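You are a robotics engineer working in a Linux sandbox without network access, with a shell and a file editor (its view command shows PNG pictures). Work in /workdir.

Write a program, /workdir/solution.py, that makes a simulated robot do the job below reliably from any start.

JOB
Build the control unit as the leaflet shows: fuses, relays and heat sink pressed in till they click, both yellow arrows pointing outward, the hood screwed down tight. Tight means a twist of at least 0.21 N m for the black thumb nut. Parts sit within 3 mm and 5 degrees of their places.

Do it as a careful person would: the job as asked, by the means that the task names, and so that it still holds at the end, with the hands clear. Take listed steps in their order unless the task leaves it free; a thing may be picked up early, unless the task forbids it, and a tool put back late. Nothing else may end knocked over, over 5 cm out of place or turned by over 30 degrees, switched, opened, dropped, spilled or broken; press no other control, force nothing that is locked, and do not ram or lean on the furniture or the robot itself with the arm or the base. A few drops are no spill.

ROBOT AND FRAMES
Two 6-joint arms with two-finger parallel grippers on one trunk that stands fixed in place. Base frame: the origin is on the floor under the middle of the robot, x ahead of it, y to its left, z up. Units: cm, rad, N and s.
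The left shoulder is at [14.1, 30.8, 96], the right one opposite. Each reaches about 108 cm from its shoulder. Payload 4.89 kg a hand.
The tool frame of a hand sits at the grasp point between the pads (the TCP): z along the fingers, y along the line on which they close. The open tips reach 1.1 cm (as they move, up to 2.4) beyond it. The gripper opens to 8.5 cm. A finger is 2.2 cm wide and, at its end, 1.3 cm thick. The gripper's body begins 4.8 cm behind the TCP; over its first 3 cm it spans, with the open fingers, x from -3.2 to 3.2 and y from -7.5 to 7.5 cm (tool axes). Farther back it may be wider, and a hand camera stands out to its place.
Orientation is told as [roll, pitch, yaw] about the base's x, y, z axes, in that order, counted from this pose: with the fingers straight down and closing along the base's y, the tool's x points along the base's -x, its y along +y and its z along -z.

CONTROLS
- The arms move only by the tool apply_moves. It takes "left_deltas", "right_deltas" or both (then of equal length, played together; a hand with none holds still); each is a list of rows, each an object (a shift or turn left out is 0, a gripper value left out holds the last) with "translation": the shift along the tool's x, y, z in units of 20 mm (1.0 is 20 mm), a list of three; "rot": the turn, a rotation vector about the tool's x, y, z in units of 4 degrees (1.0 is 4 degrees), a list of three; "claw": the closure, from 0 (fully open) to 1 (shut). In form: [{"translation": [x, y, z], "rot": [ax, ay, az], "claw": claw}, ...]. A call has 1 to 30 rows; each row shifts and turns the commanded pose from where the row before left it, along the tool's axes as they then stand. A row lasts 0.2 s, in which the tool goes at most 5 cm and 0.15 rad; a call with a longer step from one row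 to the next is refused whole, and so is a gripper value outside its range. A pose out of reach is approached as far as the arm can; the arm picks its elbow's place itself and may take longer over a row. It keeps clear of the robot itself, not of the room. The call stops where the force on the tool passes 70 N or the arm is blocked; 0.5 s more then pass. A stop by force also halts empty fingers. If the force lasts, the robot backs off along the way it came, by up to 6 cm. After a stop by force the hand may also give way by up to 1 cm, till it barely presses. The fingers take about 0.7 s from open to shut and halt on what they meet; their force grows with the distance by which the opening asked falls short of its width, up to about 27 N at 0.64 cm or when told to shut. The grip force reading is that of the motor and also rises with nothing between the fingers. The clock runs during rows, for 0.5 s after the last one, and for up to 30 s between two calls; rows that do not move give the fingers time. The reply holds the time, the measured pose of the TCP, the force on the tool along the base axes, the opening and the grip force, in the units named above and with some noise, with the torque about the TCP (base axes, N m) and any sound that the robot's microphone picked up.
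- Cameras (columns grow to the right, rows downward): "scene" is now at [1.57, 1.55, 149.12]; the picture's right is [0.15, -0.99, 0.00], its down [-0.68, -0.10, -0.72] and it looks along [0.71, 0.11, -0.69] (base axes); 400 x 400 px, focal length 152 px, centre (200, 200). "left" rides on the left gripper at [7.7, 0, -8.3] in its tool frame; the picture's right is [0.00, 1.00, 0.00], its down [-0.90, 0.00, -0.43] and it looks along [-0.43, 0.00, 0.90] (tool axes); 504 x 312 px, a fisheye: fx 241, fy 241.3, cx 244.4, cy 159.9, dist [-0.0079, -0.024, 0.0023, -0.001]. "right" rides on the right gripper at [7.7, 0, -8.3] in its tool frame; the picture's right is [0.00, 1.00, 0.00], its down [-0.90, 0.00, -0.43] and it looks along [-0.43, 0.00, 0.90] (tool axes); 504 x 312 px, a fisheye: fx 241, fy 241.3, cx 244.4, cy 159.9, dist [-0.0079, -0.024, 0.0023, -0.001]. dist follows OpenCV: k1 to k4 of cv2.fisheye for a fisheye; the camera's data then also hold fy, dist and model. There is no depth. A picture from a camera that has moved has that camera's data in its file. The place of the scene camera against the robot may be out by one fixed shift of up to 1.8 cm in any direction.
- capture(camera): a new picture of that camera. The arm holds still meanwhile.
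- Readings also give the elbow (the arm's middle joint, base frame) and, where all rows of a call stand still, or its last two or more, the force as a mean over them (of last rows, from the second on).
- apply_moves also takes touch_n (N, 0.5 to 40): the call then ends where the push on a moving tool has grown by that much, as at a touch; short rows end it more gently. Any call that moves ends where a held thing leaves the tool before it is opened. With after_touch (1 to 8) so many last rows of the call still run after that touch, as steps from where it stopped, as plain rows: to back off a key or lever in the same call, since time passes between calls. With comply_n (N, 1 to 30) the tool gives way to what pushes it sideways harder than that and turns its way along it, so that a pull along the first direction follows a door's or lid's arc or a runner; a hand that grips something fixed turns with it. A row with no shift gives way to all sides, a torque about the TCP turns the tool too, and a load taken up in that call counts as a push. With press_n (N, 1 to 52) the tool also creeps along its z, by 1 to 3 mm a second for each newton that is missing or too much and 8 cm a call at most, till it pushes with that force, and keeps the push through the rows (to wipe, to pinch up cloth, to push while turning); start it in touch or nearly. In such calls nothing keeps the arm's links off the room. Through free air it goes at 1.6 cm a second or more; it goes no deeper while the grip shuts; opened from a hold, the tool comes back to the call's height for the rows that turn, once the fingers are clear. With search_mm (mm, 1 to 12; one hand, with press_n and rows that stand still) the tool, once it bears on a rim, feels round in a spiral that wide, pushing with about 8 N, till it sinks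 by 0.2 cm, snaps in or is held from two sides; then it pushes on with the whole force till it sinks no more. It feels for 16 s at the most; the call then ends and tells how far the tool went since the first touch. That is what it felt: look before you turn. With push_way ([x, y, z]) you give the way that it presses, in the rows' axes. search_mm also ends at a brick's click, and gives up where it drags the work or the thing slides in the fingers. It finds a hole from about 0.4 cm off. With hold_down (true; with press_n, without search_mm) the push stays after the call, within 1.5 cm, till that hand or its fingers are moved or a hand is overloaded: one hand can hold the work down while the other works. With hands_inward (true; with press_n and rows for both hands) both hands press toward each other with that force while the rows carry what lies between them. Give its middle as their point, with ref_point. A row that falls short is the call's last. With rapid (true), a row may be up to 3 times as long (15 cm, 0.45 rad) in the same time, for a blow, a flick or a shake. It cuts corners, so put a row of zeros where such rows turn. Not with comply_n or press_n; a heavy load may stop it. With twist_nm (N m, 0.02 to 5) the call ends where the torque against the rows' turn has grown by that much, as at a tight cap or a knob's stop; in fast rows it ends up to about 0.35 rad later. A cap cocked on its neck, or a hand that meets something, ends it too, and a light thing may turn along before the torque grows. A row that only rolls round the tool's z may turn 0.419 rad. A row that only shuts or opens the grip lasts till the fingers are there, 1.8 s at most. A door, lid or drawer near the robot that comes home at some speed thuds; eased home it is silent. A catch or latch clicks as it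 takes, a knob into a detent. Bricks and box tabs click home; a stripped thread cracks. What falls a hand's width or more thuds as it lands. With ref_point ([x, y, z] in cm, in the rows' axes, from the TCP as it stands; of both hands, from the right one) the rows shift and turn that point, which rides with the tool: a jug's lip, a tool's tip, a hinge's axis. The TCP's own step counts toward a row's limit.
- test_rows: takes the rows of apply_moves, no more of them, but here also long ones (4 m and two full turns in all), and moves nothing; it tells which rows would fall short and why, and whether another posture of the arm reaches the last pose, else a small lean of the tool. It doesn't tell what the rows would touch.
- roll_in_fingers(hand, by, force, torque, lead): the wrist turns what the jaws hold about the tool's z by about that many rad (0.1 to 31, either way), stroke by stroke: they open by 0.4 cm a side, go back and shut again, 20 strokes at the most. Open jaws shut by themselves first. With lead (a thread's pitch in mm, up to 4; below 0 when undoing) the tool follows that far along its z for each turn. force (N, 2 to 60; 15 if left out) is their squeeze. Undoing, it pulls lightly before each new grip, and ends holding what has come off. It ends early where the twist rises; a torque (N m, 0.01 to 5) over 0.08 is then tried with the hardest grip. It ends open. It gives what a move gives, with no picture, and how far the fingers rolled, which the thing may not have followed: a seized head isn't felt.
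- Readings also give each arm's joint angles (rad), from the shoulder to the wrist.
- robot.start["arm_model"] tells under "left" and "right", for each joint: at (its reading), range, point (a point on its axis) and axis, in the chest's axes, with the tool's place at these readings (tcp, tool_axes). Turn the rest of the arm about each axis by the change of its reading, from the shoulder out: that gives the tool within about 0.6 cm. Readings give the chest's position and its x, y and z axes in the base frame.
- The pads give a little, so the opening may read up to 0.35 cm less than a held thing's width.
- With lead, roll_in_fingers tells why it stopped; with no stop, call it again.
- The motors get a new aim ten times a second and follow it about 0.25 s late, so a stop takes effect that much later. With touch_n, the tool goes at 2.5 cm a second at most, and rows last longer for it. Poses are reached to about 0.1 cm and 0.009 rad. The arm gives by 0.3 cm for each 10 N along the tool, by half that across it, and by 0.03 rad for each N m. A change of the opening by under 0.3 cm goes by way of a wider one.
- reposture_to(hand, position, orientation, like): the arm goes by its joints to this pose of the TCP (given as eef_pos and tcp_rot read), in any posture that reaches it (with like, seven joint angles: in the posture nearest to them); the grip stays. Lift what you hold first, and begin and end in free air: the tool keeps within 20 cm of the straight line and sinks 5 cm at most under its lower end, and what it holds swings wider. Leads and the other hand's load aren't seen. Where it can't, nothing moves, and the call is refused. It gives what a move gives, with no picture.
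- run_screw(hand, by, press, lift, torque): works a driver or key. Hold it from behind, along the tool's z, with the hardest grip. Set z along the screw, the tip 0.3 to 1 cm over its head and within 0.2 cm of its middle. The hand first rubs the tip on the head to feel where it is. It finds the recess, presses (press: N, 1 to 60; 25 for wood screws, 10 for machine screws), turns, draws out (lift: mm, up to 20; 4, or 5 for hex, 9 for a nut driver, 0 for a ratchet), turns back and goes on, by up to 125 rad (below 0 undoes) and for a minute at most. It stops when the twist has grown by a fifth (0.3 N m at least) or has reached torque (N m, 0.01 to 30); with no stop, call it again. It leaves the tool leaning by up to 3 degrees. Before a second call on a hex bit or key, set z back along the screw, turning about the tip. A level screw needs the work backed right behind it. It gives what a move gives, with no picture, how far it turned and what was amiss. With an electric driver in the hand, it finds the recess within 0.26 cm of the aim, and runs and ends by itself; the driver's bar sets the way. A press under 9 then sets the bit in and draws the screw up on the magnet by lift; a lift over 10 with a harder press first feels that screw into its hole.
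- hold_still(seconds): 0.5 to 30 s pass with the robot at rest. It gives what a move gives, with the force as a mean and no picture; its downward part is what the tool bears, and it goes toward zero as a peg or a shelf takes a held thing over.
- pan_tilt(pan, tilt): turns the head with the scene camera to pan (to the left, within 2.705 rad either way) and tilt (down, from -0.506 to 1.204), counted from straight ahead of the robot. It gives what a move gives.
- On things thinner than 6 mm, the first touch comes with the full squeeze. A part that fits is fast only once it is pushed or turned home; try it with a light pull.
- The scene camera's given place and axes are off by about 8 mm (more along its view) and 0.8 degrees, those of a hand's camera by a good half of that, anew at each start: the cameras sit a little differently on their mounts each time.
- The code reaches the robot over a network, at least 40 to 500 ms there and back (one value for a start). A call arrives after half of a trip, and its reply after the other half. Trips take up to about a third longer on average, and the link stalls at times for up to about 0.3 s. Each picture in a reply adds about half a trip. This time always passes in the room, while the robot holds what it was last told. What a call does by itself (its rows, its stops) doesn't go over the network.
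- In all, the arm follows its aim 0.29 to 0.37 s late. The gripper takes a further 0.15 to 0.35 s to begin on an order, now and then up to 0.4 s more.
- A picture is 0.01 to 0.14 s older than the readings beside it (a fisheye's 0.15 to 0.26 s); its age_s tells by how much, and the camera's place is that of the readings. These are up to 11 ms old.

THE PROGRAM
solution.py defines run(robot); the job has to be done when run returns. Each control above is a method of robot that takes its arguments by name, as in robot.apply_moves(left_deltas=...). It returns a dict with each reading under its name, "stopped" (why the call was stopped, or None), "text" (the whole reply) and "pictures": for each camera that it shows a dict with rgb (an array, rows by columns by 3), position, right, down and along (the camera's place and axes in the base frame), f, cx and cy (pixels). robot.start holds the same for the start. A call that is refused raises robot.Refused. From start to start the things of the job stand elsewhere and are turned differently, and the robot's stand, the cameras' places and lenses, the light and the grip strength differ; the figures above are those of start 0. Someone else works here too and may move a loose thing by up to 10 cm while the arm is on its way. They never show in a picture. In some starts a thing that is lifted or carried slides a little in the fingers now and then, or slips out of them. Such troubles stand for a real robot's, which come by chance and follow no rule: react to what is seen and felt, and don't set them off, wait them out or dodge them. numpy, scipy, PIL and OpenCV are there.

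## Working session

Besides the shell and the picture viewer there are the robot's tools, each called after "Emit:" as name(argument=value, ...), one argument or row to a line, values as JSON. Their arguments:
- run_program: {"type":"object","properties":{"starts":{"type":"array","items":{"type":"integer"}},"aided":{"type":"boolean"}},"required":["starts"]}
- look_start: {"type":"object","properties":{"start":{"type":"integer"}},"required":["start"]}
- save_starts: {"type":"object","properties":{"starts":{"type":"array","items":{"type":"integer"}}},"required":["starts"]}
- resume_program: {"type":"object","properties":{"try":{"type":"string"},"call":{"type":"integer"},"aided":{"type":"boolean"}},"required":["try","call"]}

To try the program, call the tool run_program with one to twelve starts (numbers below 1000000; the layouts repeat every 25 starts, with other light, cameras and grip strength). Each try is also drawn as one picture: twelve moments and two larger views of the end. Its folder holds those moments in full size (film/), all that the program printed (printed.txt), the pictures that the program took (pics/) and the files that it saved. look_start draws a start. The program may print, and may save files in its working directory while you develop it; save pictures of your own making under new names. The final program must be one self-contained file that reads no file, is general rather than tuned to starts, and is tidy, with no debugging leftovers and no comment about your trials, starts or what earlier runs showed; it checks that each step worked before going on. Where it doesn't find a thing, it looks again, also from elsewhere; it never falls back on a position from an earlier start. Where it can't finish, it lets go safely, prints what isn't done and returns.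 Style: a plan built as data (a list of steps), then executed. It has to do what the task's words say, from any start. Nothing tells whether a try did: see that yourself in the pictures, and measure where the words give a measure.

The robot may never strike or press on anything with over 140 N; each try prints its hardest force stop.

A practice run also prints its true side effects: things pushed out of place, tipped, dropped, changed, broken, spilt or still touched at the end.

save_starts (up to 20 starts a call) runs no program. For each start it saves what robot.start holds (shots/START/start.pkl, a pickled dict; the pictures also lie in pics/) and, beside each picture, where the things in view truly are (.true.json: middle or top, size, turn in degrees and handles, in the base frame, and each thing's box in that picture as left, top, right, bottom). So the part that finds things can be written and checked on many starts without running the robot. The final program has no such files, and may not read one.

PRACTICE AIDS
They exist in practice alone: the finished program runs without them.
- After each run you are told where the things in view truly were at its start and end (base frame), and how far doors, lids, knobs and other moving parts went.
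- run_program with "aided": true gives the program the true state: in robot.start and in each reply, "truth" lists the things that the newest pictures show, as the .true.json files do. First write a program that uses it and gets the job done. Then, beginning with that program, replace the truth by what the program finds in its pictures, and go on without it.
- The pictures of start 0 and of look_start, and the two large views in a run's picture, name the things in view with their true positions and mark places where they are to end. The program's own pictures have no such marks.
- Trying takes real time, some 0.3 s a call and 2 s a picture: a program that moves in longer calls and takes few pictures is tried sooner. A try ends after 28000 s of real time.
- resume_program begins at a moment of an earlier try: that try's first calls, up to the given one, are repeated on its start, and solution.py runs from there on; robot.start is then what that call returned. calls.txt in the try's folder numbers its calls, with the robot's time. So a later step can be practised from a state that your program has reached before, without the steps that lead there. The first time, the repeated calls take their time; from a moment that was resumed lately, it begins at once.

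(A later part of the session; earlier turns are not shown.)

```bash
cd /workdir && wc -l src/*.py dev.py build.py && cat src/a_geom.py src/b_shape.py src/c_parts.py
```

```text
   71 src/a_geom.py
  143 src/b_shape.py
  120 src/c_parts.py
  170 src/d_vision.py
  134 src/e_arm.py
  249 src/f_scene.py
  464 src/g_builder.py
  109 dev.py
   23 build.py
 1483 total
import collections
import functools
import itertools

import cv2
import numpy as np
from scipy.spatial.transform import Rotation

# ---------------------------------------------------------------- geometry

DOWN = np.diag([-1.0, 1.0, -1.0])        # the tool's axes with the fingers straight down


def turn(vector):
    """The rotation matrix of a rotation vector."""
    return cv2.Rodrigues(np.asarray(vector, float))[0]


def frame(position=(0, 0, 0), rotation=None):
    T = np.eye(4)
    T[:3, 3] = position
    if rotation is not None:
        T[:3, :3] = rotation
    return T


def flat(x, y, z, yaw=0.0):
    """The frame of something that stands upright."""
    return frame((x, y, z), turn((0, 0, yaw)))


def nudge(six):
    return frame(six[:3], turn(six[3:6]))


def inv(T):
    return frame(-T[:3, :3].T @ T[:3, 3], T[:3, :3].T)


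def put(T, points):
    return np.asarray(points, float) @ T[:3, :3].T + T[:3, 3]


def wrap(angle, period=2 * np.pi):
    return (angle + period / 2) % period - period / 2


def heading(T):
    return float(np.arctan2(T[1, 0], T[0, 0]))


def unit(angle):
    return np.array([np.cos(angle), np.sin(angle)])


def hand_axes(yaw, lean=(0.0, 0.0)):
    """Tool axes for a turn about the vertical and a lean of the fingers toward (x, y), in rad."""
    return turn((lean[1], -lean[0], 0)) @ turn((0, 0, yaw)) @ DOWN


def yaw_and_lean(R):
    along = R[:3, 2]
    level = np.hypot(along[0], along[1])
    lean = along[:2] * (np.arctan2(level, -along[2]) / level if level > 1e-9 else 1.0)
    return heading(turn((lean[1], -lean[0], 0)).T @ R[:3, :3] @ DOWN), lean


def pose_error(T, goal):
    """Shift and rotation vector (base axes) that take T to goal."""
    return np.r_[goal[:3, 3] - T[:3, 3], Rotation.from_matrix(goal[:3, :3] @ T[:3, :3].T).as_rotvec()]



# ---------------------------------------------------------------- shapes

class Shape:
    """The edges that a thing shows in a picture, and the convex solids that it fills."""

    FACES = 10

    def __init__(self, gap=0.15):
        self.gap = gap
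        self.points, self.tangents = np.zeros((0, 3)), np.zeros((0, 3))
        self.tubes = []
        self.normals, self.offsets = np.zeros((0, self.FACES, 3)), np.zeros((0, self.FACES))
        self.balls = np.zeros((0, 4))
        self.extent = np.zeros(3)

    def _edge(self, points, tangents):
        self.points = np.r_[self.points, points]
        self.tangents = np.r_[self.tangents, np.broadcast_to(tangents, points.shape)]
        return self

    def _spread(self, length):
        count = max(1, round(length / self.gap))
        trim = min(0.12, length / 4)
        return trim + (np.arange(count)[:, None] + 0.5) / count * (length - 2 * trim)

    def line(self, a, b):
        way = np.subtract(b, a, dtype=float)
        length = np.linalg.norm(way)
        return self._edge(a + self._spread(length) * way / length, way / length)

    def outline(self, *corners):
        for a, b in zip(corners, corners[1:] + corners[:1]):
            self.line(a, b)
        return self

    def rect(self, x, y, size_x, size_y, z):
        return self.outline(*[(x + i * size_x / 2, y + j * size_y / 2, z) for i, j in CORNERS])

    def circle(self, middle, radius, axis=2):
        count = max(12, round(2 * np.pi * radius / self.gap))
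        cos, sin = unit(np.arange(count)[:, None] * 2 * np.pi / count)
        u, v, _ = np.roll(np.eye(3), 2 - axis, axis=0)
        return self._edge(middle + radius * (cos * u + sin * v), cos * v - sin * u)

    def solid(self, normals, offsets):
        index = np.arange(self.FACES) % len(offsets)
        self.normals = np.r_[self.normals, [np.asarray(normals, float)[index]]]
        self.offsets = np.r_[self.offsets, [np.asarray(offsets, float)[index]]]
        return self

    def _fill(self, low, high):
        """Balls that stand for the block from low to high when it is the one that moves."""
        size = np.subtract(high, low)
        self.extent = np.abs([self.extent, low, high]).max(0)
        radius = np.clip(size.min() / 2, 0.3, 1.5)
        lines = [np.linspace(a + radius, b - radius, int(np.ceil((b - a) / radius / 1.2 - 0.7))) if b - a > 2.01 * radius
                 else [(a + b) / 2] for a, b in zip(low, high)]
        middles = np.stack(np.meshgrid(*lines), -1).reshape(-1, 3)
        self.balls = np.r_[self.balls, np.c_[middles, np.full(len(middles), radius)]]

    def block(self, x, y, size_x, size_y, bottom, top):
        low, high = np.array([x - size_x / 2, y - size_y / 2, bottom]), np.array([x + size_x / 2, y + size_y / 2, top])
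        self._fill(low, high)
        return self.solid(np.r_[np.eye(3), -np.eye(3)], np.r_[high, -low])

    def box(self, x, y, size_x, size_y, bottom, top):
        for i, j in CORNERS:
            self.line(*[(x + i * size_x / 2, y + j * size_y / 2, z) for z in (bottom, top)])
        return self.block(x, y, size_x, size_y, bottom, top).rect(x, y, size_x, size_y, top).rect(x, y, size_x, size_y, bottom)

    def rod(self, foot, radius, length, axis=2, rims=(0, 1)):
        foot = np.array(foot, float)
        u, v, w = np.roll(np.eye(3), 2 - axis, axis=0)
        cos, sin = unit(np.arange(8)[:, None] * np.pi / 4)
        normals = np.r_[cos * u + sin * v, [w, -w]]
        self._fill(foot - radius * (u + v), foot + radius * (u + v) + length * w)
        self.solid(normals, normals @ foot + np.r_[[0.92 * radius] * 8, length, 0])
        self.tubes.append((foot + self._spread(length) * w, w, radius))
        for rim in rims:
            self.circle(foot + rim * length * w, radius, axis)
        return self

    def edges(self, eye):
        """Edge points and their directions, with the outlines that round parts have from eye."""
        points, tangents = [self.points], [self.tangents]
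        for spine, axis, radius in self.tubes:
            way = eye - spine[0]
            way -= axis * (way @ axis)
            distance = max(np.linalg.norm(way), radius * 1.01)
            share = radius / distance
            for side in (-1, 1):
                points.append(spine + share * (share * way + side * np.sqrt(1 - share ** 2) * np.cross(axis, way)))
                tangents.append(np.broadcast_to(axis, spine.shape))
        return np.vstack(points), np.vstack(tangents)

    def _heights(self, points):
        return (self.normals.reshape(-1, 3) @ points.T).reshape(*self.offsets.shape, -1) - self.offsets[..., None]

    def hides(self, points, eye, grow=-0.01):
        """Which points lie behind a solid as seen from eye."""
        at_point, at_eye = self._heights(points) - grow, self._heights(eye[None]) - grow
        with np.errstate(divide="ignore", invalid="ignore"):
            crossing = at_point / (at_point - at_eye)
        enter = np.where(at_point > 0, np.where(at_eye > 0, 2, crossing), 0).max(1)
        leave = np.where((at_eye > 0) & (at_point <= 0), crossing, 1).min(1)
        return (enter < leave).any(0)

    def distance(self, points):
        """A lower bound on each point's distance from the solids."""
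        return self._heights(points).max(1).min(0)


CORNERS = ((-1, -1), (1, -1), (1, 1), (-1, 1))
FULL_OPENING = 8.5
CAMERA_MOUNT = frame((7.69, 0, -8.3), np.array([[0, 1, 0], [-0.9027, 0, -0.4303], [-0.4303, 0, 0.9027]]).T)


def fingertip(opening):
    """How far the fingertips reach beyond the TCP at this opening."""
    return np.sqrt(5.75 ** 2 - (opening / 2 - 0.57) ** 2) - 3.3


@functools.lru_cache(None)
def finger_shape(millimetres):
    """Pads, links and knuckles at an opening, in the tool frame."""
    opening = millimetres / 10
    tip, shape = fingertip(opening), Shape()
    for side in (-1, 1):
        shape.block(0, side * (opening / 2 + 0.5), 2.2, 1.0, tip - 4, tip)
        shape.block(0, side * (opening / 2 + 1.2), 1.8, 1.0, tip - 4, tip - 0.9)
        shape.block(0, side * (opening / 2 + 1.9), 3.9, 3.8, tip - 8, tip - 3.6)
        shape.block(0, side * (opening / 4 + 4.0), 2.6, 2.8, -8, tip - 4.4)
    return shape.block(0, 0, 6.4, 7.6, -8, -4.8)


@functools.lru_cache(None)
def hand_balls(millimetres):
    """Balls (x, y, z, radius) that stand for the whole hand, in the tool frame."""
    wrist = [(0, 0, z, 4.2) for z in np.arange(-10, -29, -3.0)]
    camera = [(x, y, z, 2.4) for x, z in ((8.0, -9.5), (5.0, -11.5)) for y in (-1, 1)]
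    return np.r_[finger_shape(millimetres).balls, wrist, camera]


# ---------------------------------------------------------------- the things of the job

PLATE_TOP, SPACER_HEIGHT, BOARD_TOP, HOOD_TOP, HANDLE_HEIGHT = 0.63, 1.2, 0.16, 5.76, 8.57
STUDS = [(6.0 * i, 4.0 * j) for i, j in CORNERS]
PILLARS = [(-8.8, -4.4), (8.8, 4.4)]
RELAY_SOCKETS = [(-4.9, 2.0), (-4.9, -2.0)]
FUSE_CLIPS = [(3.6, -0.5), (3.6, -3.0)]
SINK_SOCKET, FAN_POCKET, INLET_POCKET = (3.4, 2.9), (-9.8, 0.0), (9.6, 0.0)


def socket(shape, place, size_x, size_y, bottom, top, wall=0.3):
    x, y = place
    for side in (-1, 1):
        shape.block(x + side * (size_x - wall) / 2, y, wall, size_y, bottom, top)
        shape.block(x, y + side * (size_y - wall) / 2, size_x, wall, bottom, top)
    shape.rect(x, y, size_x, size_y, top).rect(x, y, size_x, size_y, bottom)
    for z in (bottom, top):
        shape.rect(x, y, size_x - 2 * wall, size_y - 2 * wall, z)


def chassis_shape():
    shape = Shape(0.3).block(0, 0, 22.5, 12.5, 0, PLATE_TOP).rect(0, 0, 22.5, 12.52, PLATE_TOP)
    shape.rect(0, 0, 8.03, 1.42, PLATE_TOP).rect(0, -5.79, 8.0, 0.95, PLATE_TOP)
    for x, y in STUDS:
        shape.rod((x, y, PLATE_TOP), 0.19, 2.1, rims=())
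    for x, y in PILLARS:
        shape.rod((x, y, PLATE_TOP), 0.49, 5.52).rod((x, y, 6.15), 0.29, 1.65, rims=(1,))
    socket(shape, FAN_POCKET, 2.17, 5.66, PLATE_TOP, 1.72)
    socket(shape, INLET_POCKET, 2.62, 5.66, PLATE_TOP, 1.56)
    return shape


def board_shape():
    shape = Shape(0.2).block(0, 0, 14, 10, 0, BOARD_TOP).rect(0, 0, 14, 10, BOARD_TOP)
    shape.block(-0.6, 0, 2.2, 2.8, BOARD_TOP, 2.72).rect(-0.6, 0, 2.2, 2.8, 2.72)
    for x in (-1.26, 0.06):
        shape.line((x, -1.3, 2.72), (x, 1.3, 2.72))
    for x, y in STUDS:
        shape.circle((x, y, BOARD_TOP), 0.47)
    for place in RELAY_SOCKETS:
        socket(shape, place, 3.5, 2.8, BOARD_TOP, 0.73)
    socket(shape, SINK_SOCKET, 3.68, 2.86, BOARD_TOP, 0.62)
    for x, y in FUSE_CLIPS:
        for side in (-1, 1):
            shape.block(x + side * 1.45, y, 0.6, 1.7, BOARD_TOP, 1.04)
    return shape


def fuse_shape():
    shape = Shape(0.12).rod((-1.9, 0, 0), 0.5, 3.8, axis=0)
    return shape.circle((-1, 0, 0), 0.51, axis=0).circle((1, 0, 0), 0.51, axis=0)


def sink_shape():
    shape = Shape(0.2).block(0, 0, 3.0, 2.2, 0, 2.45)
    for x in np.linspace(-1.41, 1.41, 8):
        shape.rect(x, 0, 0.18, 2.2, 2.45)
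    for i, j in CORNERS:
        shape.line((i * 1.5, j * 1.1, 0), (i * 1.5, j * 1.1, 2.45))
    return shape


def arrowed_box(size_x, size_y, height, tail, point):
    return Shape().box(0, 0, size_x, size_y, 0, height).outline((tail, -0.71, height), (point, 0, height), (tail, 0.71, height))


def hood_shape():
    shape = Shape(0.3).block(0, 0, 22.55, 12.5, 0, HOOD_TOP).rect(0, 0, 22.55, 12.5, HOOD_TOP)
    for i, j in CORNERS:
        shape.line((i * 11.27, j * 6.25, 0), (i * 11.27, j * 6.25, HOOD_TOP))
    for side, (x, y) in zip((-1, 1), PILLARS):
        shape.line((-11.27, side * 6.25, 0), (11.27, side * 6.25, 0))
        shape.circle((x, y, HOOD_TOP), 0.77).circle((x, y, HOOD_TOP), 0.37)
        shape.rod((side * 4.5, 0, HOOD_TOP), 0.56, 1.7, rims=()).block(side * 4.2, 0, 1.7, 1.1, 7.5, 9.1)
    return shape.rod((-3.3, 0, HANDLE_HEIGHT), 0.56, 6.6, axis=0, rims=())


def leaflet_shape():
    slope = np.array([0, -26.5, 13.4]) / 29.7
    shape = Shape(1.0).outline((-21, 0, 0.05), (21, 0, 0.05), (21, 13.4, 26.5), (-21, 13.4, 26.5))
    shape.extent = np.array([21, 19.3, 26.5])
    return shape.solid([slope, (1, 0, 0), (-1, 0, 0), (0, 1, 0), (0, 0, 1), (0, 0, -1)], [0, 21, 21, 19.3, 26.5, 0])


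SHAPES = {
    "chassis": chassis_shape(),
    "board": board_shape(),
    "hood": hood_shape(),
    "leaflet": leaflet_shape(),
    "rest": Shape(0.3).block(0, 0, 6.1, 10, 0, 0.2).rect(0, 0, 6.1, 10, 0.2),
    "fuse": fuse_shape(),
    "sink": sink_shape(),
    "relay": Shape().box(0, 0, 2.77, 2.08, 0, 2.44),
    "inlet": arrowed_box(1.96, 4.92, 3.21, -0.3, 0.77),
    "fan": arrowed_box(1.47, 4.95, 4.96, -0.42, 0.64),
    "spacer": Shape(0.1).rod((0, 0, 0), 0.59, SPACER_HEIGHT).circle((0, 0, SPACER_HEIGHT), 0.24),
    "nut": Shape().rod((0, 0, 0.7), 1.37, 1.17).rod((0, 0, 0), 0.76, 0.7, rims=(0,)).circle((0, 0, 1.87), 0.31),
}

# The smallest turn about the vertical after which a thing looks the same; 0 for round ones.
PERIOD = {"hood": np.pi, "rest": np.pi, "fuse": np.pi, "sink": np.pi, "relay": np.pi, "spacer": 0.0, "nut": 0.0}


class Thing:
    def __init__(self, kind, pose):
        self.kind, self.pose, self.shape = kind, pose, SHAPES[kind]
        self.period = PERIOD.get(kind, 2 * np.pi)
        self.fitted = False
        self.evidence = 0.0           # the sum of its edge matches
        self.detail = 0.0             # pixels to the cm in the picture that its pose is from

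    @property
    def place(self):
        return self.pose[:3, 3]

    def covers(self, point):
        x, y, _ = put(inv(self.pose), point)
        return abs(x) < self.shape.extent[0] + 0.3 and (0 if self.kind == "leaflet" else -self.shape.extent[1] - 0.3) < y < self.shape.extent[1] + 0.3
```

```bash
cd /workdir && cat src/d_vision.py src/e_arm.py
```

```text
# ---------------------------------------------------------------- pictures

def camera_frame(picture):
    u, _, v = np.linalg.svd(np.array([picture["right"], picture["down"], picture["along"]]).T)
    return frame(picture["position"], u @ v)


def sample(image, uv):
    uv = uv.astype(np.float32)
    return cv2.remap(image, uv[..., 0], uv[..., 1], cv2.INTER_LINEAR)


class View:
    """A picture of a hand camera, with the hand's pose and opening when it was taken."""

    def __init__(self, arm, picture):
        self.arm, self.data, self.opening = arm, picture, arm.opening
        self.given = camera_frame(picture)
        self.tool = self.given @ inv(CAMERA_MOUNT)
        self.image = cv2.GaussianBlur(np.asarray(picture["rgb"], np.float32), (0, 0), 0.6)
        self.centre = np.array([picture["cx"], picture["cy"]])
        self.focus = np.array([picture["f"], picture["fy"]])
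        self.colours = None

    @property
    def camera(self):
        return self.given @ self.arm.lens

    def _stretch(self, angle):
        return np.polyval([*self.data["dist"][::-1], 1], angle ** 2)

    def project(self, points, camera=None):
        q = put(inv(self.camera if camera is None else camera), points)
        off_axis = np.maximum(np.hypot(q[..., 0], q[..., 1]), 1e-9)
        angle = np.minimum(np.arctan2(off_axis, q[..., 2]), 1.5)
        return self.centre + self.focus * q[..., :2] * (angle * self._stretch(angle) / off_axis)[..., None]

    def rays(self, uv):
        plane = (np.asarray(uv, float) - self.centre) / self.focus
        angle = bent = np.maximum(np.linalg.norm(plane, axis=-1, keepdims=True), 1e-9)
        for _ in range(6):
            angle = bent / self._stretch(angle)
        return np.concatenate([plane * np.sin(angle) / bent, np.cos(angle)], -1) @ self.camera[:3, :3].T

    def on_level(self, uv, z):
        rays, eye = self.rays(uv), self.camera[:3, 3]
        return eye + rays * (z - eye[2]) / np.minimum(rays[..., 2:], -1e-3)

    def scale(self, point):
        """Pixels to the cm at that point."""
        return self.focus[0] / np.linalg.norm(point - self.camera[:3, 3])

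    def inside(self, uv):
        return (np.linalg.norm(uv - self.centre, axis=-1) < 232) & (uv[..., 1] > 4) & (uv[..., 1] < len(self.image) - 6)

    def hidden(self, points, others, grow=0.15):
        """Which points the fingers or other things cover."""
        covered = np.zeros(len(points), bool)
        fingers = finger_shape(round(self.opening * 10))
        for shape, pose in [(fingers, self.tool)] + [(thing.shape, thing.pose) for thing in others]:
            back = inv(pose)
            covered |= shape.hides(put(back, points), put(back, self.camera[:3, 3]), grow if shape is fingers else -0.02)
        return covered

    def grid(self, step):
        rows, columns = self.image.shape[:2]
        return np.stack(np.meshgrid(np.arange(0, columns, step), np.arange(0, rows, step)), -1) + (step - 1) / 2

    def enlarge(self, mask):
        return cv2.resize(mask.astype(np.uint8), self.image.shape[1::-1], interpolation=cv2.INTER_NEAREST) > 0

    def directions(self):
        """For each pixel, the doubled angle of the colour gradient, scaled by how surely there is an edge."""
        gx, gy = (cv2.Sobel(self.image, cv2.CV_32F, i, 1 - i, scale=1 / 8) for i in (1, 0))
        xx, yy, xy = (gx * gx).sum(2), (gy * gy).sum(2), (gx * gy).sum(2)
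        floor = cv2.GaussianBlur(xx + yy, (0, 0), 2.0) * 0.5 + 20
        return np.dstack([xx - yy, 2 * xy]) / (xx + yy + floor)[..., None]

    def edge_offsets(self, uv, normals, reach):
        """How far along each normal the nearest clear edge lies, and how much to trust it."""
        steps = np.arange(-reach - 1, reach + 1.01, 0.5)
        line = uv[:, None] + normals[:, None] * steps[:, None]
        profile = sum(sample(self.image, line + side * normals[:, None, ::-1] * (1, -1)) for side in (-0.7, 0, 0.7)) / 3
        slope = np.linalg.norm(profile[:, 2:] - profile[:, :-2], axis=2)
        before, peak, after, steps = slope[:, :-2], slope[:, 1:-1], slope[:, 2:], steps[2:-2]
        merit = np.where((peak >= before) & (peak > after), peak * np.exp(-0.5 * (steps / (0.6 * reach)) ** 2), 0)
        best = np.arange(len(uv)), merit.argmax(1)
        before, peak, after = before[best], peak[best], after[best]
        offsets = steps[best[1]] + 0.25 * (before - after) / np.minimum(before - 2 * peak + after, -1e-6)
        found = merit[best] > 0
        return np.where(found, offsets, 0), np.clip((peak - 3) / 15, 0, 1) * found


def visible_edges(shape, pose, view, others=(), spacing=0.0):
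    """The shape's edge points that this view shows, with their pixels and normals in the picture."""
    eye = put(inv(pose), view.camera[:3, 3])
    stride = max(1, int(spacing / shape.gap / view.scale(pose[:3, 3])))
    points, tangents = (part[::stride] for part in shape.edges(eye))
    uv = view.project(put(pose, points))
    along = view.project(put(pose, points + 0.01 * tangents)) - uv
    length = np.linalg.norm(along, axis=1)
    keep = view.inside(uv) & (length > 0.0025 * view.scale(pose[:3, 3]))
    if keep.any():
        keep[keep] = ~shape.hides(points[keep], eye) & ~view.hidden(put(pose, points[keep]), others)
    return points[keep], uv[keep], along[keep, ::-1] * (1, -1) / length[keep, None]


def scan(shape, poses, views, reach, others=(), ways=((1, 0, 0), (0, 1, 0))):
    """Of these poses, each shifted by up to reach along two ways, the one whose edges match best, and that match."""
    scale = max(view.scale(poses[0][:3, 3]) for view in views)
    count = min(int(reach * scale + 0.99), 16)
    steps = np.arange(-count, count + 1) * reach / max(count, 1)
    shifts = np.stack(np.meshgrid(steps, steps), -1).reshape(-1, 2)
    ways = np.asarray(ways, float)
    best = -1.0, poses[0]
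    for pose in poses:
        total, seen = np.zeros(len(shifts)), 6
        for view in views:
            points, uv, normals = visible_edges(shape, pose, view, others, spacing=2.5)
            if len(points):
                drift = np.stack([view.project(put(pose, points) + 0.1 * way) - uv for way in ways]) * 10
                field = sample(view.directions, uv + np.tensordot(shifts, drift, 1))
                doubled = np.c_[normals[:, 0] ** 2 - normals[:, 1] ** 2, 2 * normals[:, 0] * normals[:, 1]]
                total += field.reshape(len(shifts), -1) @ doubled.ravel()
                seen += len(points)
        if total.max() / seen > best[0]:
            best = total.max() / seen, frame(shifts[total.argmax()] @ ways) @ pose
    return best[1], best[0]


def match(shape, pose, views, others=()):
    return scan(shape, [pose], views, 0, others)[1]


def solve(shape, views, model, spread, others=(), reaches=(3, 2, 1.5)):
    """The parameters that lay the shape's edges on the pictures' edges.

    model(x, view) gives the thing's pose and the camera's; spread is how far each parameter may be from zero.
    """
    spread = np.asarray(spread, float)
    x, free = np.zeros(len(spread)), np.flatnonzero(spread)
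    prior = spread[free] ** -2
    for reach in reaches:
        misses, slopes, trusts = [np.zeros(0)], [np.zeros((0, len(free)))], [np.zeros(0)]
        for view in views:
            pose, camera = model(x, view)
            points, uv, normals = visible_edges(shape, view.camera @ inv(camera) @ pose, view, others)
            if len(points):
                offsets, trust = view.edge_offsets(uv, normals, reach)
                varied = [model(x + 1e-4 * np.eye(len(x))[i], view) for i in free]
                slopes.append(np.stack([((view.project(put(T, points), C) - uv) * normals).sum(1) for T, C in varied], 1) / 1e-4)
                misses.append(-offsets)
                trusts.append(trust)
        miss, slope, trust = np.concatenate(misses), np.vstack(slopes), np.concatenate(trusts)
        step = np.zeros(len(free))
        for _ in range(10):
            weight = trust / (1 + ((miss + slope @ step) / max(0.35, reach / 5)) ** 2) ** 1.5 / 0.5 ** 2
            step = -np.linalg.solve(slope.T @ (slope * weight[:, None]) + np.diag(prior), slope.T @ (weight * miss) + prior * x[free])
        x[free] += step
    return x


def refine(shape, pose, views, spread, others=(), about=None):
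    """The pose fitted to the pictures; spread holds for shifts and turns along the axes of the frame about."""
    about = pose if about is None else about
    rest = inv(about) @ pose
    return about @ nudge(solve(shape, views, lambda x, view: (about @ nudge(x) @ rest, view.camera), spread, others)) @ rest


# ---------------------------------------------------------------- the arms

class Trouble(Exception):
    """A step did not go as planned."""


class Arm:
    """One arm: its reach, its moves and its camera."""

    def __init__(self, robot, side):
        self.robot, self.side = robot, side
        model = robot.start["arm_model"][side]
        joints = np.array(model["point"]) + robot.start["chest position"]
        axes = np.array(model["axis"])
        tcp = np.array(model["tcp"]) + robot.start["chest position"]
        self.shoulder = joints[0]
        self.span = sum(np.linalg.norm(np.cross(joints[b] - joints[a], axes[1])) for a, b in ((1, 3), (3, 4)))
        self.sidestep = (joints[5] - joints[0]) @ axes[1]
        self.wrist_link = abs((joints[6] - joints[5]) @ axes[5])
        self.hand_length = abs((tcp - joints[5]) @ axes[6])
        self.lens = np.eye(4)             # the camera's true place against its given one
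        self.calibrated = False
        self.bias = np.zeros(6)           # from the readings to the pose that the pictures give
        self.sounds = ""
        self.load, self.hold = None, None  # the thing in the fingers, and its pose in the tool frame
        self.note(robot.start)
        self.aim = self.pose              # the commanded pose, as far as it can be told

    def note(self, reply):
        self.reply = reply
        axes = Rotation.from_euler("xyz", reply[self.side + "_tcp_rot"]).as_matrix() @ DOWN
        self.read_pose = frame(reply[self.side + "_eef_pos"], axes)
        self.pose = frame(self.read_pose[:3, 3] + self.bias[:3], turn(self.bias[3:]) @ axes)
        self.opening = reply[self.side + "_gripper_width"]
        self.force = np.array(reply[self.side + "_wrist_force"])
        self.sounds += " " + str(reply.get("heard") or "")
        return reply

    def posture(self, T):
        """The bearing of the arm's plane and the two wrist joints' places for the tool pose T."""
        outer = T[:3, 3] - self.hand_length * T[:3, 2]
        way = outer - self.shoulder
        bearing = np.arctan2(way[1], way[0]) - np.arcsin(np.clip(self.sidestep / np.hypot(way[0], way[1]), -1, 1))
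        across = np.r_[unit(bearing + np.pi / 2), 0]
        link = np.cross(T[:3, 2], across)
        return bearing, outer, outer - self.wrist_link * link / np.linalg.norm(link)

    def roll(self, T):
        _, outer, inner = self.posture(T)
        link = (outer - inner) / self.wrist_link
        return np.arctan2(link @ T[:3, 1], -link @ T[:3, 0])

    def stretch(self, T):
        return np.sqrt(max(np.sum((self.posture(T)[2] - self.shoulder) ** 2) - self.sidestep ** 2, 0))

    def spare_reach(self, T):
        """By how many cm the arm could stretch farther than to T; negative where T is out of reach."""
        stretch = self.stretch(T)
        return min(self.span - stretch, stretch - 22, (2.96 - abs(self.roll(T))) * 30)

    def drawn_in(self, T, least=0.0):
        """T, moved toward the shoulder by at least this much and till it is within reach."""
        inward = np.r_[-unit(self.posture(T)[0]), 0]
        for pull in least + np.arange(60):
            if self.stretch(frame(inward * pull) @ T) < self.span - 0.7:
                break
        return frame(inward * pull) @ T

    def balls(self, T, opening, load=None, hold=None):
        """Balls that stand for the hand, the wrist and what is held, with the tool at T."""
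        bearing, outer, inner = self.posture(T)
        housing = inner - np.r_[unit(bearing + np.pi / 2), 0] * self.sidestep
        wrist = [outer + (inner - outer) * f for f in (0, 0.5, 1, 1.25)] + [inner + (housing - inner) * f for f in (0.4, 0.8, 1.25)]
        parts = [(T, hand_balls(round(opening * 10)))] + ([(T @ hold, load.shape.balls)] if load else [])
        return np.vstack([np.c_[put(pose, balls[:, :3]), balls[:, 3]] for pose, balls in parts] + [np.c_[wrist, [5.0] * len(wrist)]])

    def between(self, start, goal, step, angle=0.13):
        """Poses along the straight way to goal; the wrist rolls the way round that its range allows."""
        (yaw0, lean0), (yaw1, lean1) = yaw_and_lean(start), yaw_and_lean(goal)
        expected = self.posture(goal)[0] - self.roll(goal) - self.posture(start)[0] + self.roll(start)
        swing = expected + wrap(yaw1 - yaw0 - expected)
        shift = goal[:3, 3] - start[:3, 3]
        count = max(1, int(np.ceil(max(np.linalg.norm(shift) / step, np.hypot(swing, np.linalg.norm(lean1 - lean0)) / angle))))
        return [frame(start[:3, 3] + shift * f, hand_axes(yaw0 + swing * f, lean0 + (lean1 - lean0) * f))
                for f in np.arange(1, count + 1) / count]

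    def play(self, rows, **options):
        """Runs rows; tells why they were cut short, or None."""
        for first in range(0, len(rows), 30):
            reply = self.note(self.robot.apply_moves(**{self.side + "_deltas": rows[first:first + 30]}, **options))
            short = [key for key in reply if "reach" in key]
            if reply["stopped"] or short:
                self.aim = self.pose
                return reply["stopped"] or short[0]
        return None

    def rows_to(self, goals, step):
        rows, last = [], self.aim
        for goal in goals:
            for T in self.between(last, goal, step):
                change = inv(last) @ T
                rows.append({"translation": (change[:3, 3] / 2).tolist(),
                             "rot": (Rotation.from_matrix(change[:3, :3]).as_rotvec(degrees=True) / 4).tolist()})
                last = T
        return rows

    def move(self, *goals, step=4.0, rest=2, opening=None, **options):
        rows = self.rows_to(goals, step) + [{} for _ in range(rest)]
        if opening is not None:
            rows[0]["claw"] = float(np.clip(1 - opening / FULL_OPENING, 0, 1))
        self.aim = goals[-1]
        stop = self.play(rows, **options)
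        if rest and np.linalg.norm(self.force) < 2.5:
            miss = 0.35 * pose_error(self.aim, self.pose)
            self.aim = frame(self.aim[:3, 3] + miss[:3], turn(miss[3:]) @ self.aim[:3, :3])
        return stop

    def grip(self, opening):
        self.play([{"claw": float(np.clip(1 - opening / FULL_OPENING, 0, 1))}, {}, {}])
        return self.opening

    def press(self, force, rows=6, **options):
        """Pushes straight down with this force."""
        stop = self.play([{} for _ in range(rows)], press_n=force, push_way=(-self.pose[2, :3]).tolist(), **options)
        self.aim = self.pose
        return stop

    def look(self):
        view = View(self, self.robot.capture(camera=self.side)["pictures"][self.side])
        self.bias += 0.3 * (pose_error(self.read_pose, view.tool) - self.bias)
        self.pose = view.tool
        return view
```

```bash
cd /workdir && cat src/f_scene.py
```

```text
# ---------------------------------------------------------------- what lies where

BENCH_HEIGHT = 74.0          # a first guess; the calibration measures it
FUSE_ON_REST = 1.26

# kind: (colour, least and greatest patch in cm2, height of the patch's middle, least edge match), large things first
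SIGNS = {
    "chassis": ("grey", 120, 420, 0.6, 0.33),
    "hood": ("smoke", 110, 520, 4.0, 0.28),
    "board": ("green", 50, 200, 0.2, 0.33),
    "rest": ("grey", 30, 90, 0.2, 0.33),
    "inlet": ("blue", 4, 30, 1.9, 0.35),
    "relay": ("orange", 2.5, 17, 1.4, 0.35),
    "fan": ("black", 4, 40, 2.7, 0.35),
    "nut": ("black", 2.5, 12, 1.3, 0.38),
    "fuse": ("white", 1.0, 5.5, 0.9, 0.28),
    "sink": ("metal", 2.5, 18, 1.8, 0.2),
    "spacer": ("white", 0.25, 3.2, 1.0, 0.25),
}


def tint_of(image):
    """How much greener than red, and than blue, each pixel is (logarithms)."""
    logs = np.log(image + 8)
    return logs[..., 1:2] - logs[..., [0, 2]]


def patches(mask, close=3):
    closed = cv2.morphologyEx(mask.astype(np.uint8), cv2.MORPH_CLOSE, np.ones((close, close)))
    count, labels, stats, middles = cv2.connectedComponentsWithStats(closed)
    return [(stats[i, cv2.CC_STAT_AREA], middles[i], labels, i) for i in range(1, count) if stats[i, cv2.CC_STAT_AREA] > 3]


def rectangle_of(points, z):
    """The frame (x along it, y away from the robot) and the size of the least rectangle round these points."""
    middle, size, angle = cv2.minAreaRect(points[:, :2].astype(np.float32))
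    yaw = np.radians(angle) + (np.pi / 2 if size[0] < size[1] else 0)
    return flat(*middle, z, yaw if unit(yaw + np.pi / 2) @ middle > 0 else yaw + np.pi), np.sort(size)[::-1]


def find_bench(picture):
    """The green mat as the scene camera shows it, or None."""
    image = cv2.GaussianBlur(np.asarray(picture["rgb"], np.float32), (0, 0), 1.0)
    rows, columns = np.indices(image.shape[:2])
    camera = camera_frame(picture)
    rays = np.dstack([columns - picture["cx"], rows - picture["cy"], np.full(rows.shape, picture["f"])]) @ camera[:3, :3].T
    ground = camera[:2, 3] + rays[..., :2] * (BENCH_HEIGHT - camera[2, 3]) / np.minimum(rays[..., 2:], -0.1)
    near = (np.linalg.norm(ground, axis=2) < 160) & (image[..., 1] > 50)
    tint = tint_of(image)
    tint -= np.median(tint[near], 0)
    green = near & (tint @ (1, 0.7) > 0.12) & (tint[..., 0] > 0.05) & (tint[..., 1] > -0.01)
    if green.sum() < 800:
        return None
    mat = near & (np.linalg.norm(tint - np.median(tint[green], 0), axis=2) < 0.075)
    pieces = patches(cv2.morphologyEx(mat.astype(np.uint8), cv2.MORPH_OPEN, np.ones((3, 3))), 1)
    largest = max([area for area, *_ in pieces], default=0)
    if largest < 500:
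        return None
    return rectangle_of(ground[np.isin(pieces[0][2], [i for area, _, _, i in pieces if area > 0.08 * largest])], BENCH_HEIGHT)


def silhouette(view, thing, grow=0):
    points = thing.shape.edges(put(inv(thing.pose), view.camera[:3, 3]))[0]
    mask = np.zeros(view.image.shape[:2], np.uint8)
    cv2.fillConvexPoly(mask, cv2.convexHull(np.round(view.project(put(thing.pose, points))).astype(np.int32)), 1)
    return cv2.dilate(mask, np.ones((2 * grow + 1, 2 * grow + 1))) > 0


def turned(pose, angles):
    return [pose @ flat(0, 0, 0, angle) for angle in angles]


class Scene:
    """The bench and the things on it, as far as the pictures have shown them."""

    def __init__(self, bench, size):
        self.bench, self.size = bench, size
        self.level = BENCH_HEIGHT
        self.things = []
        self.wall = bench @ flat(0, size[1] / 2 - 5, 0)

    def all(self, kind):
        return [thing for thing in self.things if thing.kind == kind]

    def loose(self, kind):
        return [thing for thing in self.all(kind) if not thing.fitted]

    def near(self, thing, distance=25):
        return [other for other in self.things if other is not thing and np.linalg.norm(other.place - thing.place) < distance]

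    def inside_bench(self, points):
        """How far these points lie inside the mat's edges."""
        return (self.size / 2 - np.abs(put(inv(self.bench), points)[..., :2])).min(-1)

    def clearance(self, balls, ignore=()):
        """The least gap between these balls and the wall or any thing; the bench top is left to the caller."""
        middles, radii = balls[:, :3], balls[:, 3]
        gap = (-put(inv(self.wall), middles)[:, 1] - radii).min()
        for thing in self.things:
            if thing not in ignore:
                local = put(inv(thing.pose), middles)
                close = np.linalg.norm(np.maximum(np.abs(local) - thing.shape.extent, 0), axis=1) - radii < min(gap, 4)
                if close.any():
                    gap = min(gap, (thing.shape.distance(local[close]) - radii[close]).min())
        return min(gap, 4)

    def colours(self, view):
        """Masks of the colours that matter, judged against the mat in the same picture."""
        if view.colours is None:
            grid = view.grid(3)
            ground = view.on_level(grid, self.level)
            clear = view.inside(grid) & (view.focus[0] / np.linalg.norm(ground - view.camera[:3, 3], axis=2) > 3.2)
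            clear &= ~view.hidden(ground.reshape(-1, 3), (), 0.3).reshape(clear.shape)
            inward = self.inside_bench(ground)
            within, around = view.enlarge(clear & (inward > 0.5)), view.enlarge(clear & (inward > -3))
            tint, light = tint_of(view.image), np.log(view.image + 8).mean(2)
            greenness = tint @ (1, 0.7)
            mat = within & (greenness > 0.1) & (greenness < 0.5) & (view.image[..., 1] > 60)
            if mat.sum() < 500:
                view.colours = collections.defaultdict(lambda: np.zeros_like(mat))
                return view.colours
            usual = np.median(tint[mat & (greenness >= np.median(greenness[mat]))], 0)
            for _ in range(3):
                mat = view.enlarge(clear & (inward > -8)) & (np.linalg.norm(tint - usual, axis=2) < 0.06) & (view.image[..., 1] > 50)
                usual = np.median(tint[mat], 0)
            red, blue = np.moveaxis(usual - tint, 2, 0)
            share = mat.astype(np.float32)
            light -= ((cv2.GaussianBlur(light * share, (0, 0), 10) + 1e-3 * np.median(light[mat]))
                      / (cv2.GaussianBlur(share, (0, 0), 10) + 1e-3))
            grey = (red > 0.075) & (red < 0.26) & (blue > -0.12) & (blue < 0.22)
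            yellow = (red > 0.12) & (red < 0.42) & (blue < -0.3)
            view.colours = {
                "seen": around,
                "mat": mat & (np.abs(light) < 0.3),
                "grey": within & (grey | yellow),
                "metal": within & (red > -0.05) & (red < 0.26) & ((red > 0.05) | (light < -0.2)),
                "white": around & grey & (light > 0.07),
                "black": around & (light < -0.55) & (red > -0.07) & (np.abs(blue) < 0.3),
                "smoke": around & (np.abs(red) < 0.075) & (blue > 0.05) & (blue < 0.22),
                "green": around & (red < -0.1) & (blue < -0.02),
                "blue": around & (blue > 0.33),
                "orange": around & (red > 0.4) & (blue < -0.25),
            }
        return view.colours

    def measure_bench(self, views):
        ground = [view.on_level(np.argwhere(cv2.erode(self.colours(view)["mat"].astype(np.uint8), np.ones((5, 5))))[::7, ::-1], self.level)
                  for view in views]
        ground = put(inv(self.bench), np.vstack(ground))
        if len(ground) > 1000:
            low, high = np.percentile(ground[:, :2], (0.02, 99.98), axis=0)
            self.bench, self.size = self.bench @ flat(*(low + high) / 2, 0), high - low + 1
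        for view in views:
            view.colours = None

    def find_leaflet(self, views):
        """Takes the large white sheet's near edge for the foot of the leaflet."""
        ground = [view.on_level(np.argwhere(labels == i)[::3, ::-1], self.level) for view in views
                  for area, middle, labels, i in patches(self.colours(view)["white"], 5)
                  if area > 100 * view.scale(view.on_level(middle, self.level)) ** 2]
        ground = put(inv(self.bench), np.vstack(ground + [np.zeros((0, 3))]))
        ground = ground[ground[:, 1] > 0]
        if len(ground) > 300:
            foot = ground[ground[:, 1] < np.percentile(ground[:, 1], 0.5) + 6]
            pose = self.bench @ flat(np.percentile(foot[:, 0], (2, 98)).mean(), np.percentile(foot[:, 1], 2), 0)
            pose = scan(SHAPES["leaflet"], turned(pose, np.arange(-0.16, 0.17, 0.02)), views, 3.5)[0]
            self.things.append(Thing("leaflet", refine(SHAPES["leaflet"], pose, views, (1, 1, 0, 0, 0, 0.05))))

    def track(self, thing, views, reach, swing=0.0, others=None):
        """The pose near the known one that fits these pictures best, and how well."""
        others = self.near(thing) if others is None else others
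        step = 1.5 / (max(view.scale(thing.place) for view in views) * np.hypot(*thing.shape.extent[:2]))
        count = int(np.ceil(min(swing, thing.period / 2) / step))
        pose = scan(thing.shape, turned(thing.pose, np.arange(-count, count + 1) * step), views, reach, others)[0]
        pose = refine(thing.shape, pose, views, (0.3, 0.3, 0, 0, 0, 0.05 if thing.period else 0), others)
        return pose, match(thing.shape, pose, views, others)

    def share_in_view(self, thing, view, others):
        corners = put(thing.pose, thing.shape.points[::max(1, len(thing.shape.points) // 40)])
        return np.mean(view.inside(view.project(corners)) & ~view.hidden(corners, others))

    def resting_height(self, kind, place):
        if kind != "fuse":
            return self.level
        on_rest = any((np.abs(put(inv(rest.pose), place)[:2]) < rest.shape.extent[:2]).all() for rest in self.all("rest"))
        return self.level + (FUSE_ON_REST if on_rest else 0.5)

    def review(self, thing, view, others):
        """Checks a known thing against a picture: moves it a little, or forgets it where the mat is bare."""
        scale = view.scale(thing.place)
        if scale < 4 or self.share_in_view(thing, view, others) < 0.75:
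            return
        pose, quality = self.track(thing, [view], 0.5 if view.arm.calibrated and thing.detail > 7 else 1.3, 0.04, others)
        colours = self.colours(view)
        patch = silhouette(view, Thing(thing.kind, pose)) & colours["seen"]
        if quality > SIGNS[thing.kind][4] and (colours[SIGNS[thing.kind][0]] & patch).sum() > 0.15 * patch.sum():
            thing.evidence += quality
            if scale > min(thing.detail, 8):
                thing.pose, thing.detail = pose, scale
        elif scale > min(thing.detail, 8) or (colours["mat"] & patch).sum() > 0.85 * patch.sum():
            self.things.remove(thing)

    def discover(self, kind, view, larger):
        colour, least, most, height, wanted = SIGNS[kind]
        free = self.colours(view)[colour].copy()
        for thing in larger + self.all(kind):
            if free.any() and (kind, thing.kind) != ("fuse", "rest"):
                free &= ~silhouette(view, thing, 3)
        for area, middle, labels, index in patches(free, 3 if least < 30 else 7):
            place = view.on_level(middle, self.level + height)
            scale = view.scale(place)
            if not least < area / scale ** 2 < most:
                continue
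            thing = Thing(kind, flat(*place[:2], self.resting_height(kind, place)))
            if least >= 30:
                outline = rectangle_of(view.on_level(np.argwhere(labels == index)[:, ::-1], self.level + height), self.level)[0]
                starts = turned(outline, np.arange(0, thing.period, np.pi / (2 if kind == "rest" else 1)) + (np.pi / 2 if kind == "rest" else 0))
                tries = [self.track(Thing(kind, start), [view], 3.0, 0.25, larger) for start in starts]
                thing.pose, quality = max(tries, key=lambda result: result[1])
            else:
                thing.pose, quality = self.track(thing, [view], 0.4 + 0.3 * height, np.pi, larger)
            patch = silhouette(view, thing, 1)
            inner = ((labels == index) & patch).sum()
            if quality > wanted and inner > 0.65 * area and inner > (0.2 if colour in ("white", "metal") else 0.35) * patch.sum():
                thing.evidence, thing.detail = quality, scale
                self.add(thing, larger)

    def add(self, thing, larger):
        """Enters a new thing, unless a better known one of the same or a larger kind stands there."""
        for other in self.things[:]:
            if {thing.kind, other.kind} != {"fuse", "rest"} and not other.fitted and (
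                    other.covers(thing.place) or thing.covers(other.place)):
                if other in larger or other.kind == thing.kind:
                    return
                self.things.remove(other)
        self.things.append(thing)

    def notice(self, views):
        """Brings the list of things up to date with these pictures."""
        larger = [thing for thing in self.things if thing.fitted or thing.kind not in SIGNS]
        for kind in SIGNS:
            for view in views:
                for thing in self.loose(kind):
                    self.review(thing, view, larger)
                if kind not in ("chassis", "hood", "board", "rest") or not self.all(kind):
                    self.discover(kind, view, larger)
            larger += self.loose(kind)
```

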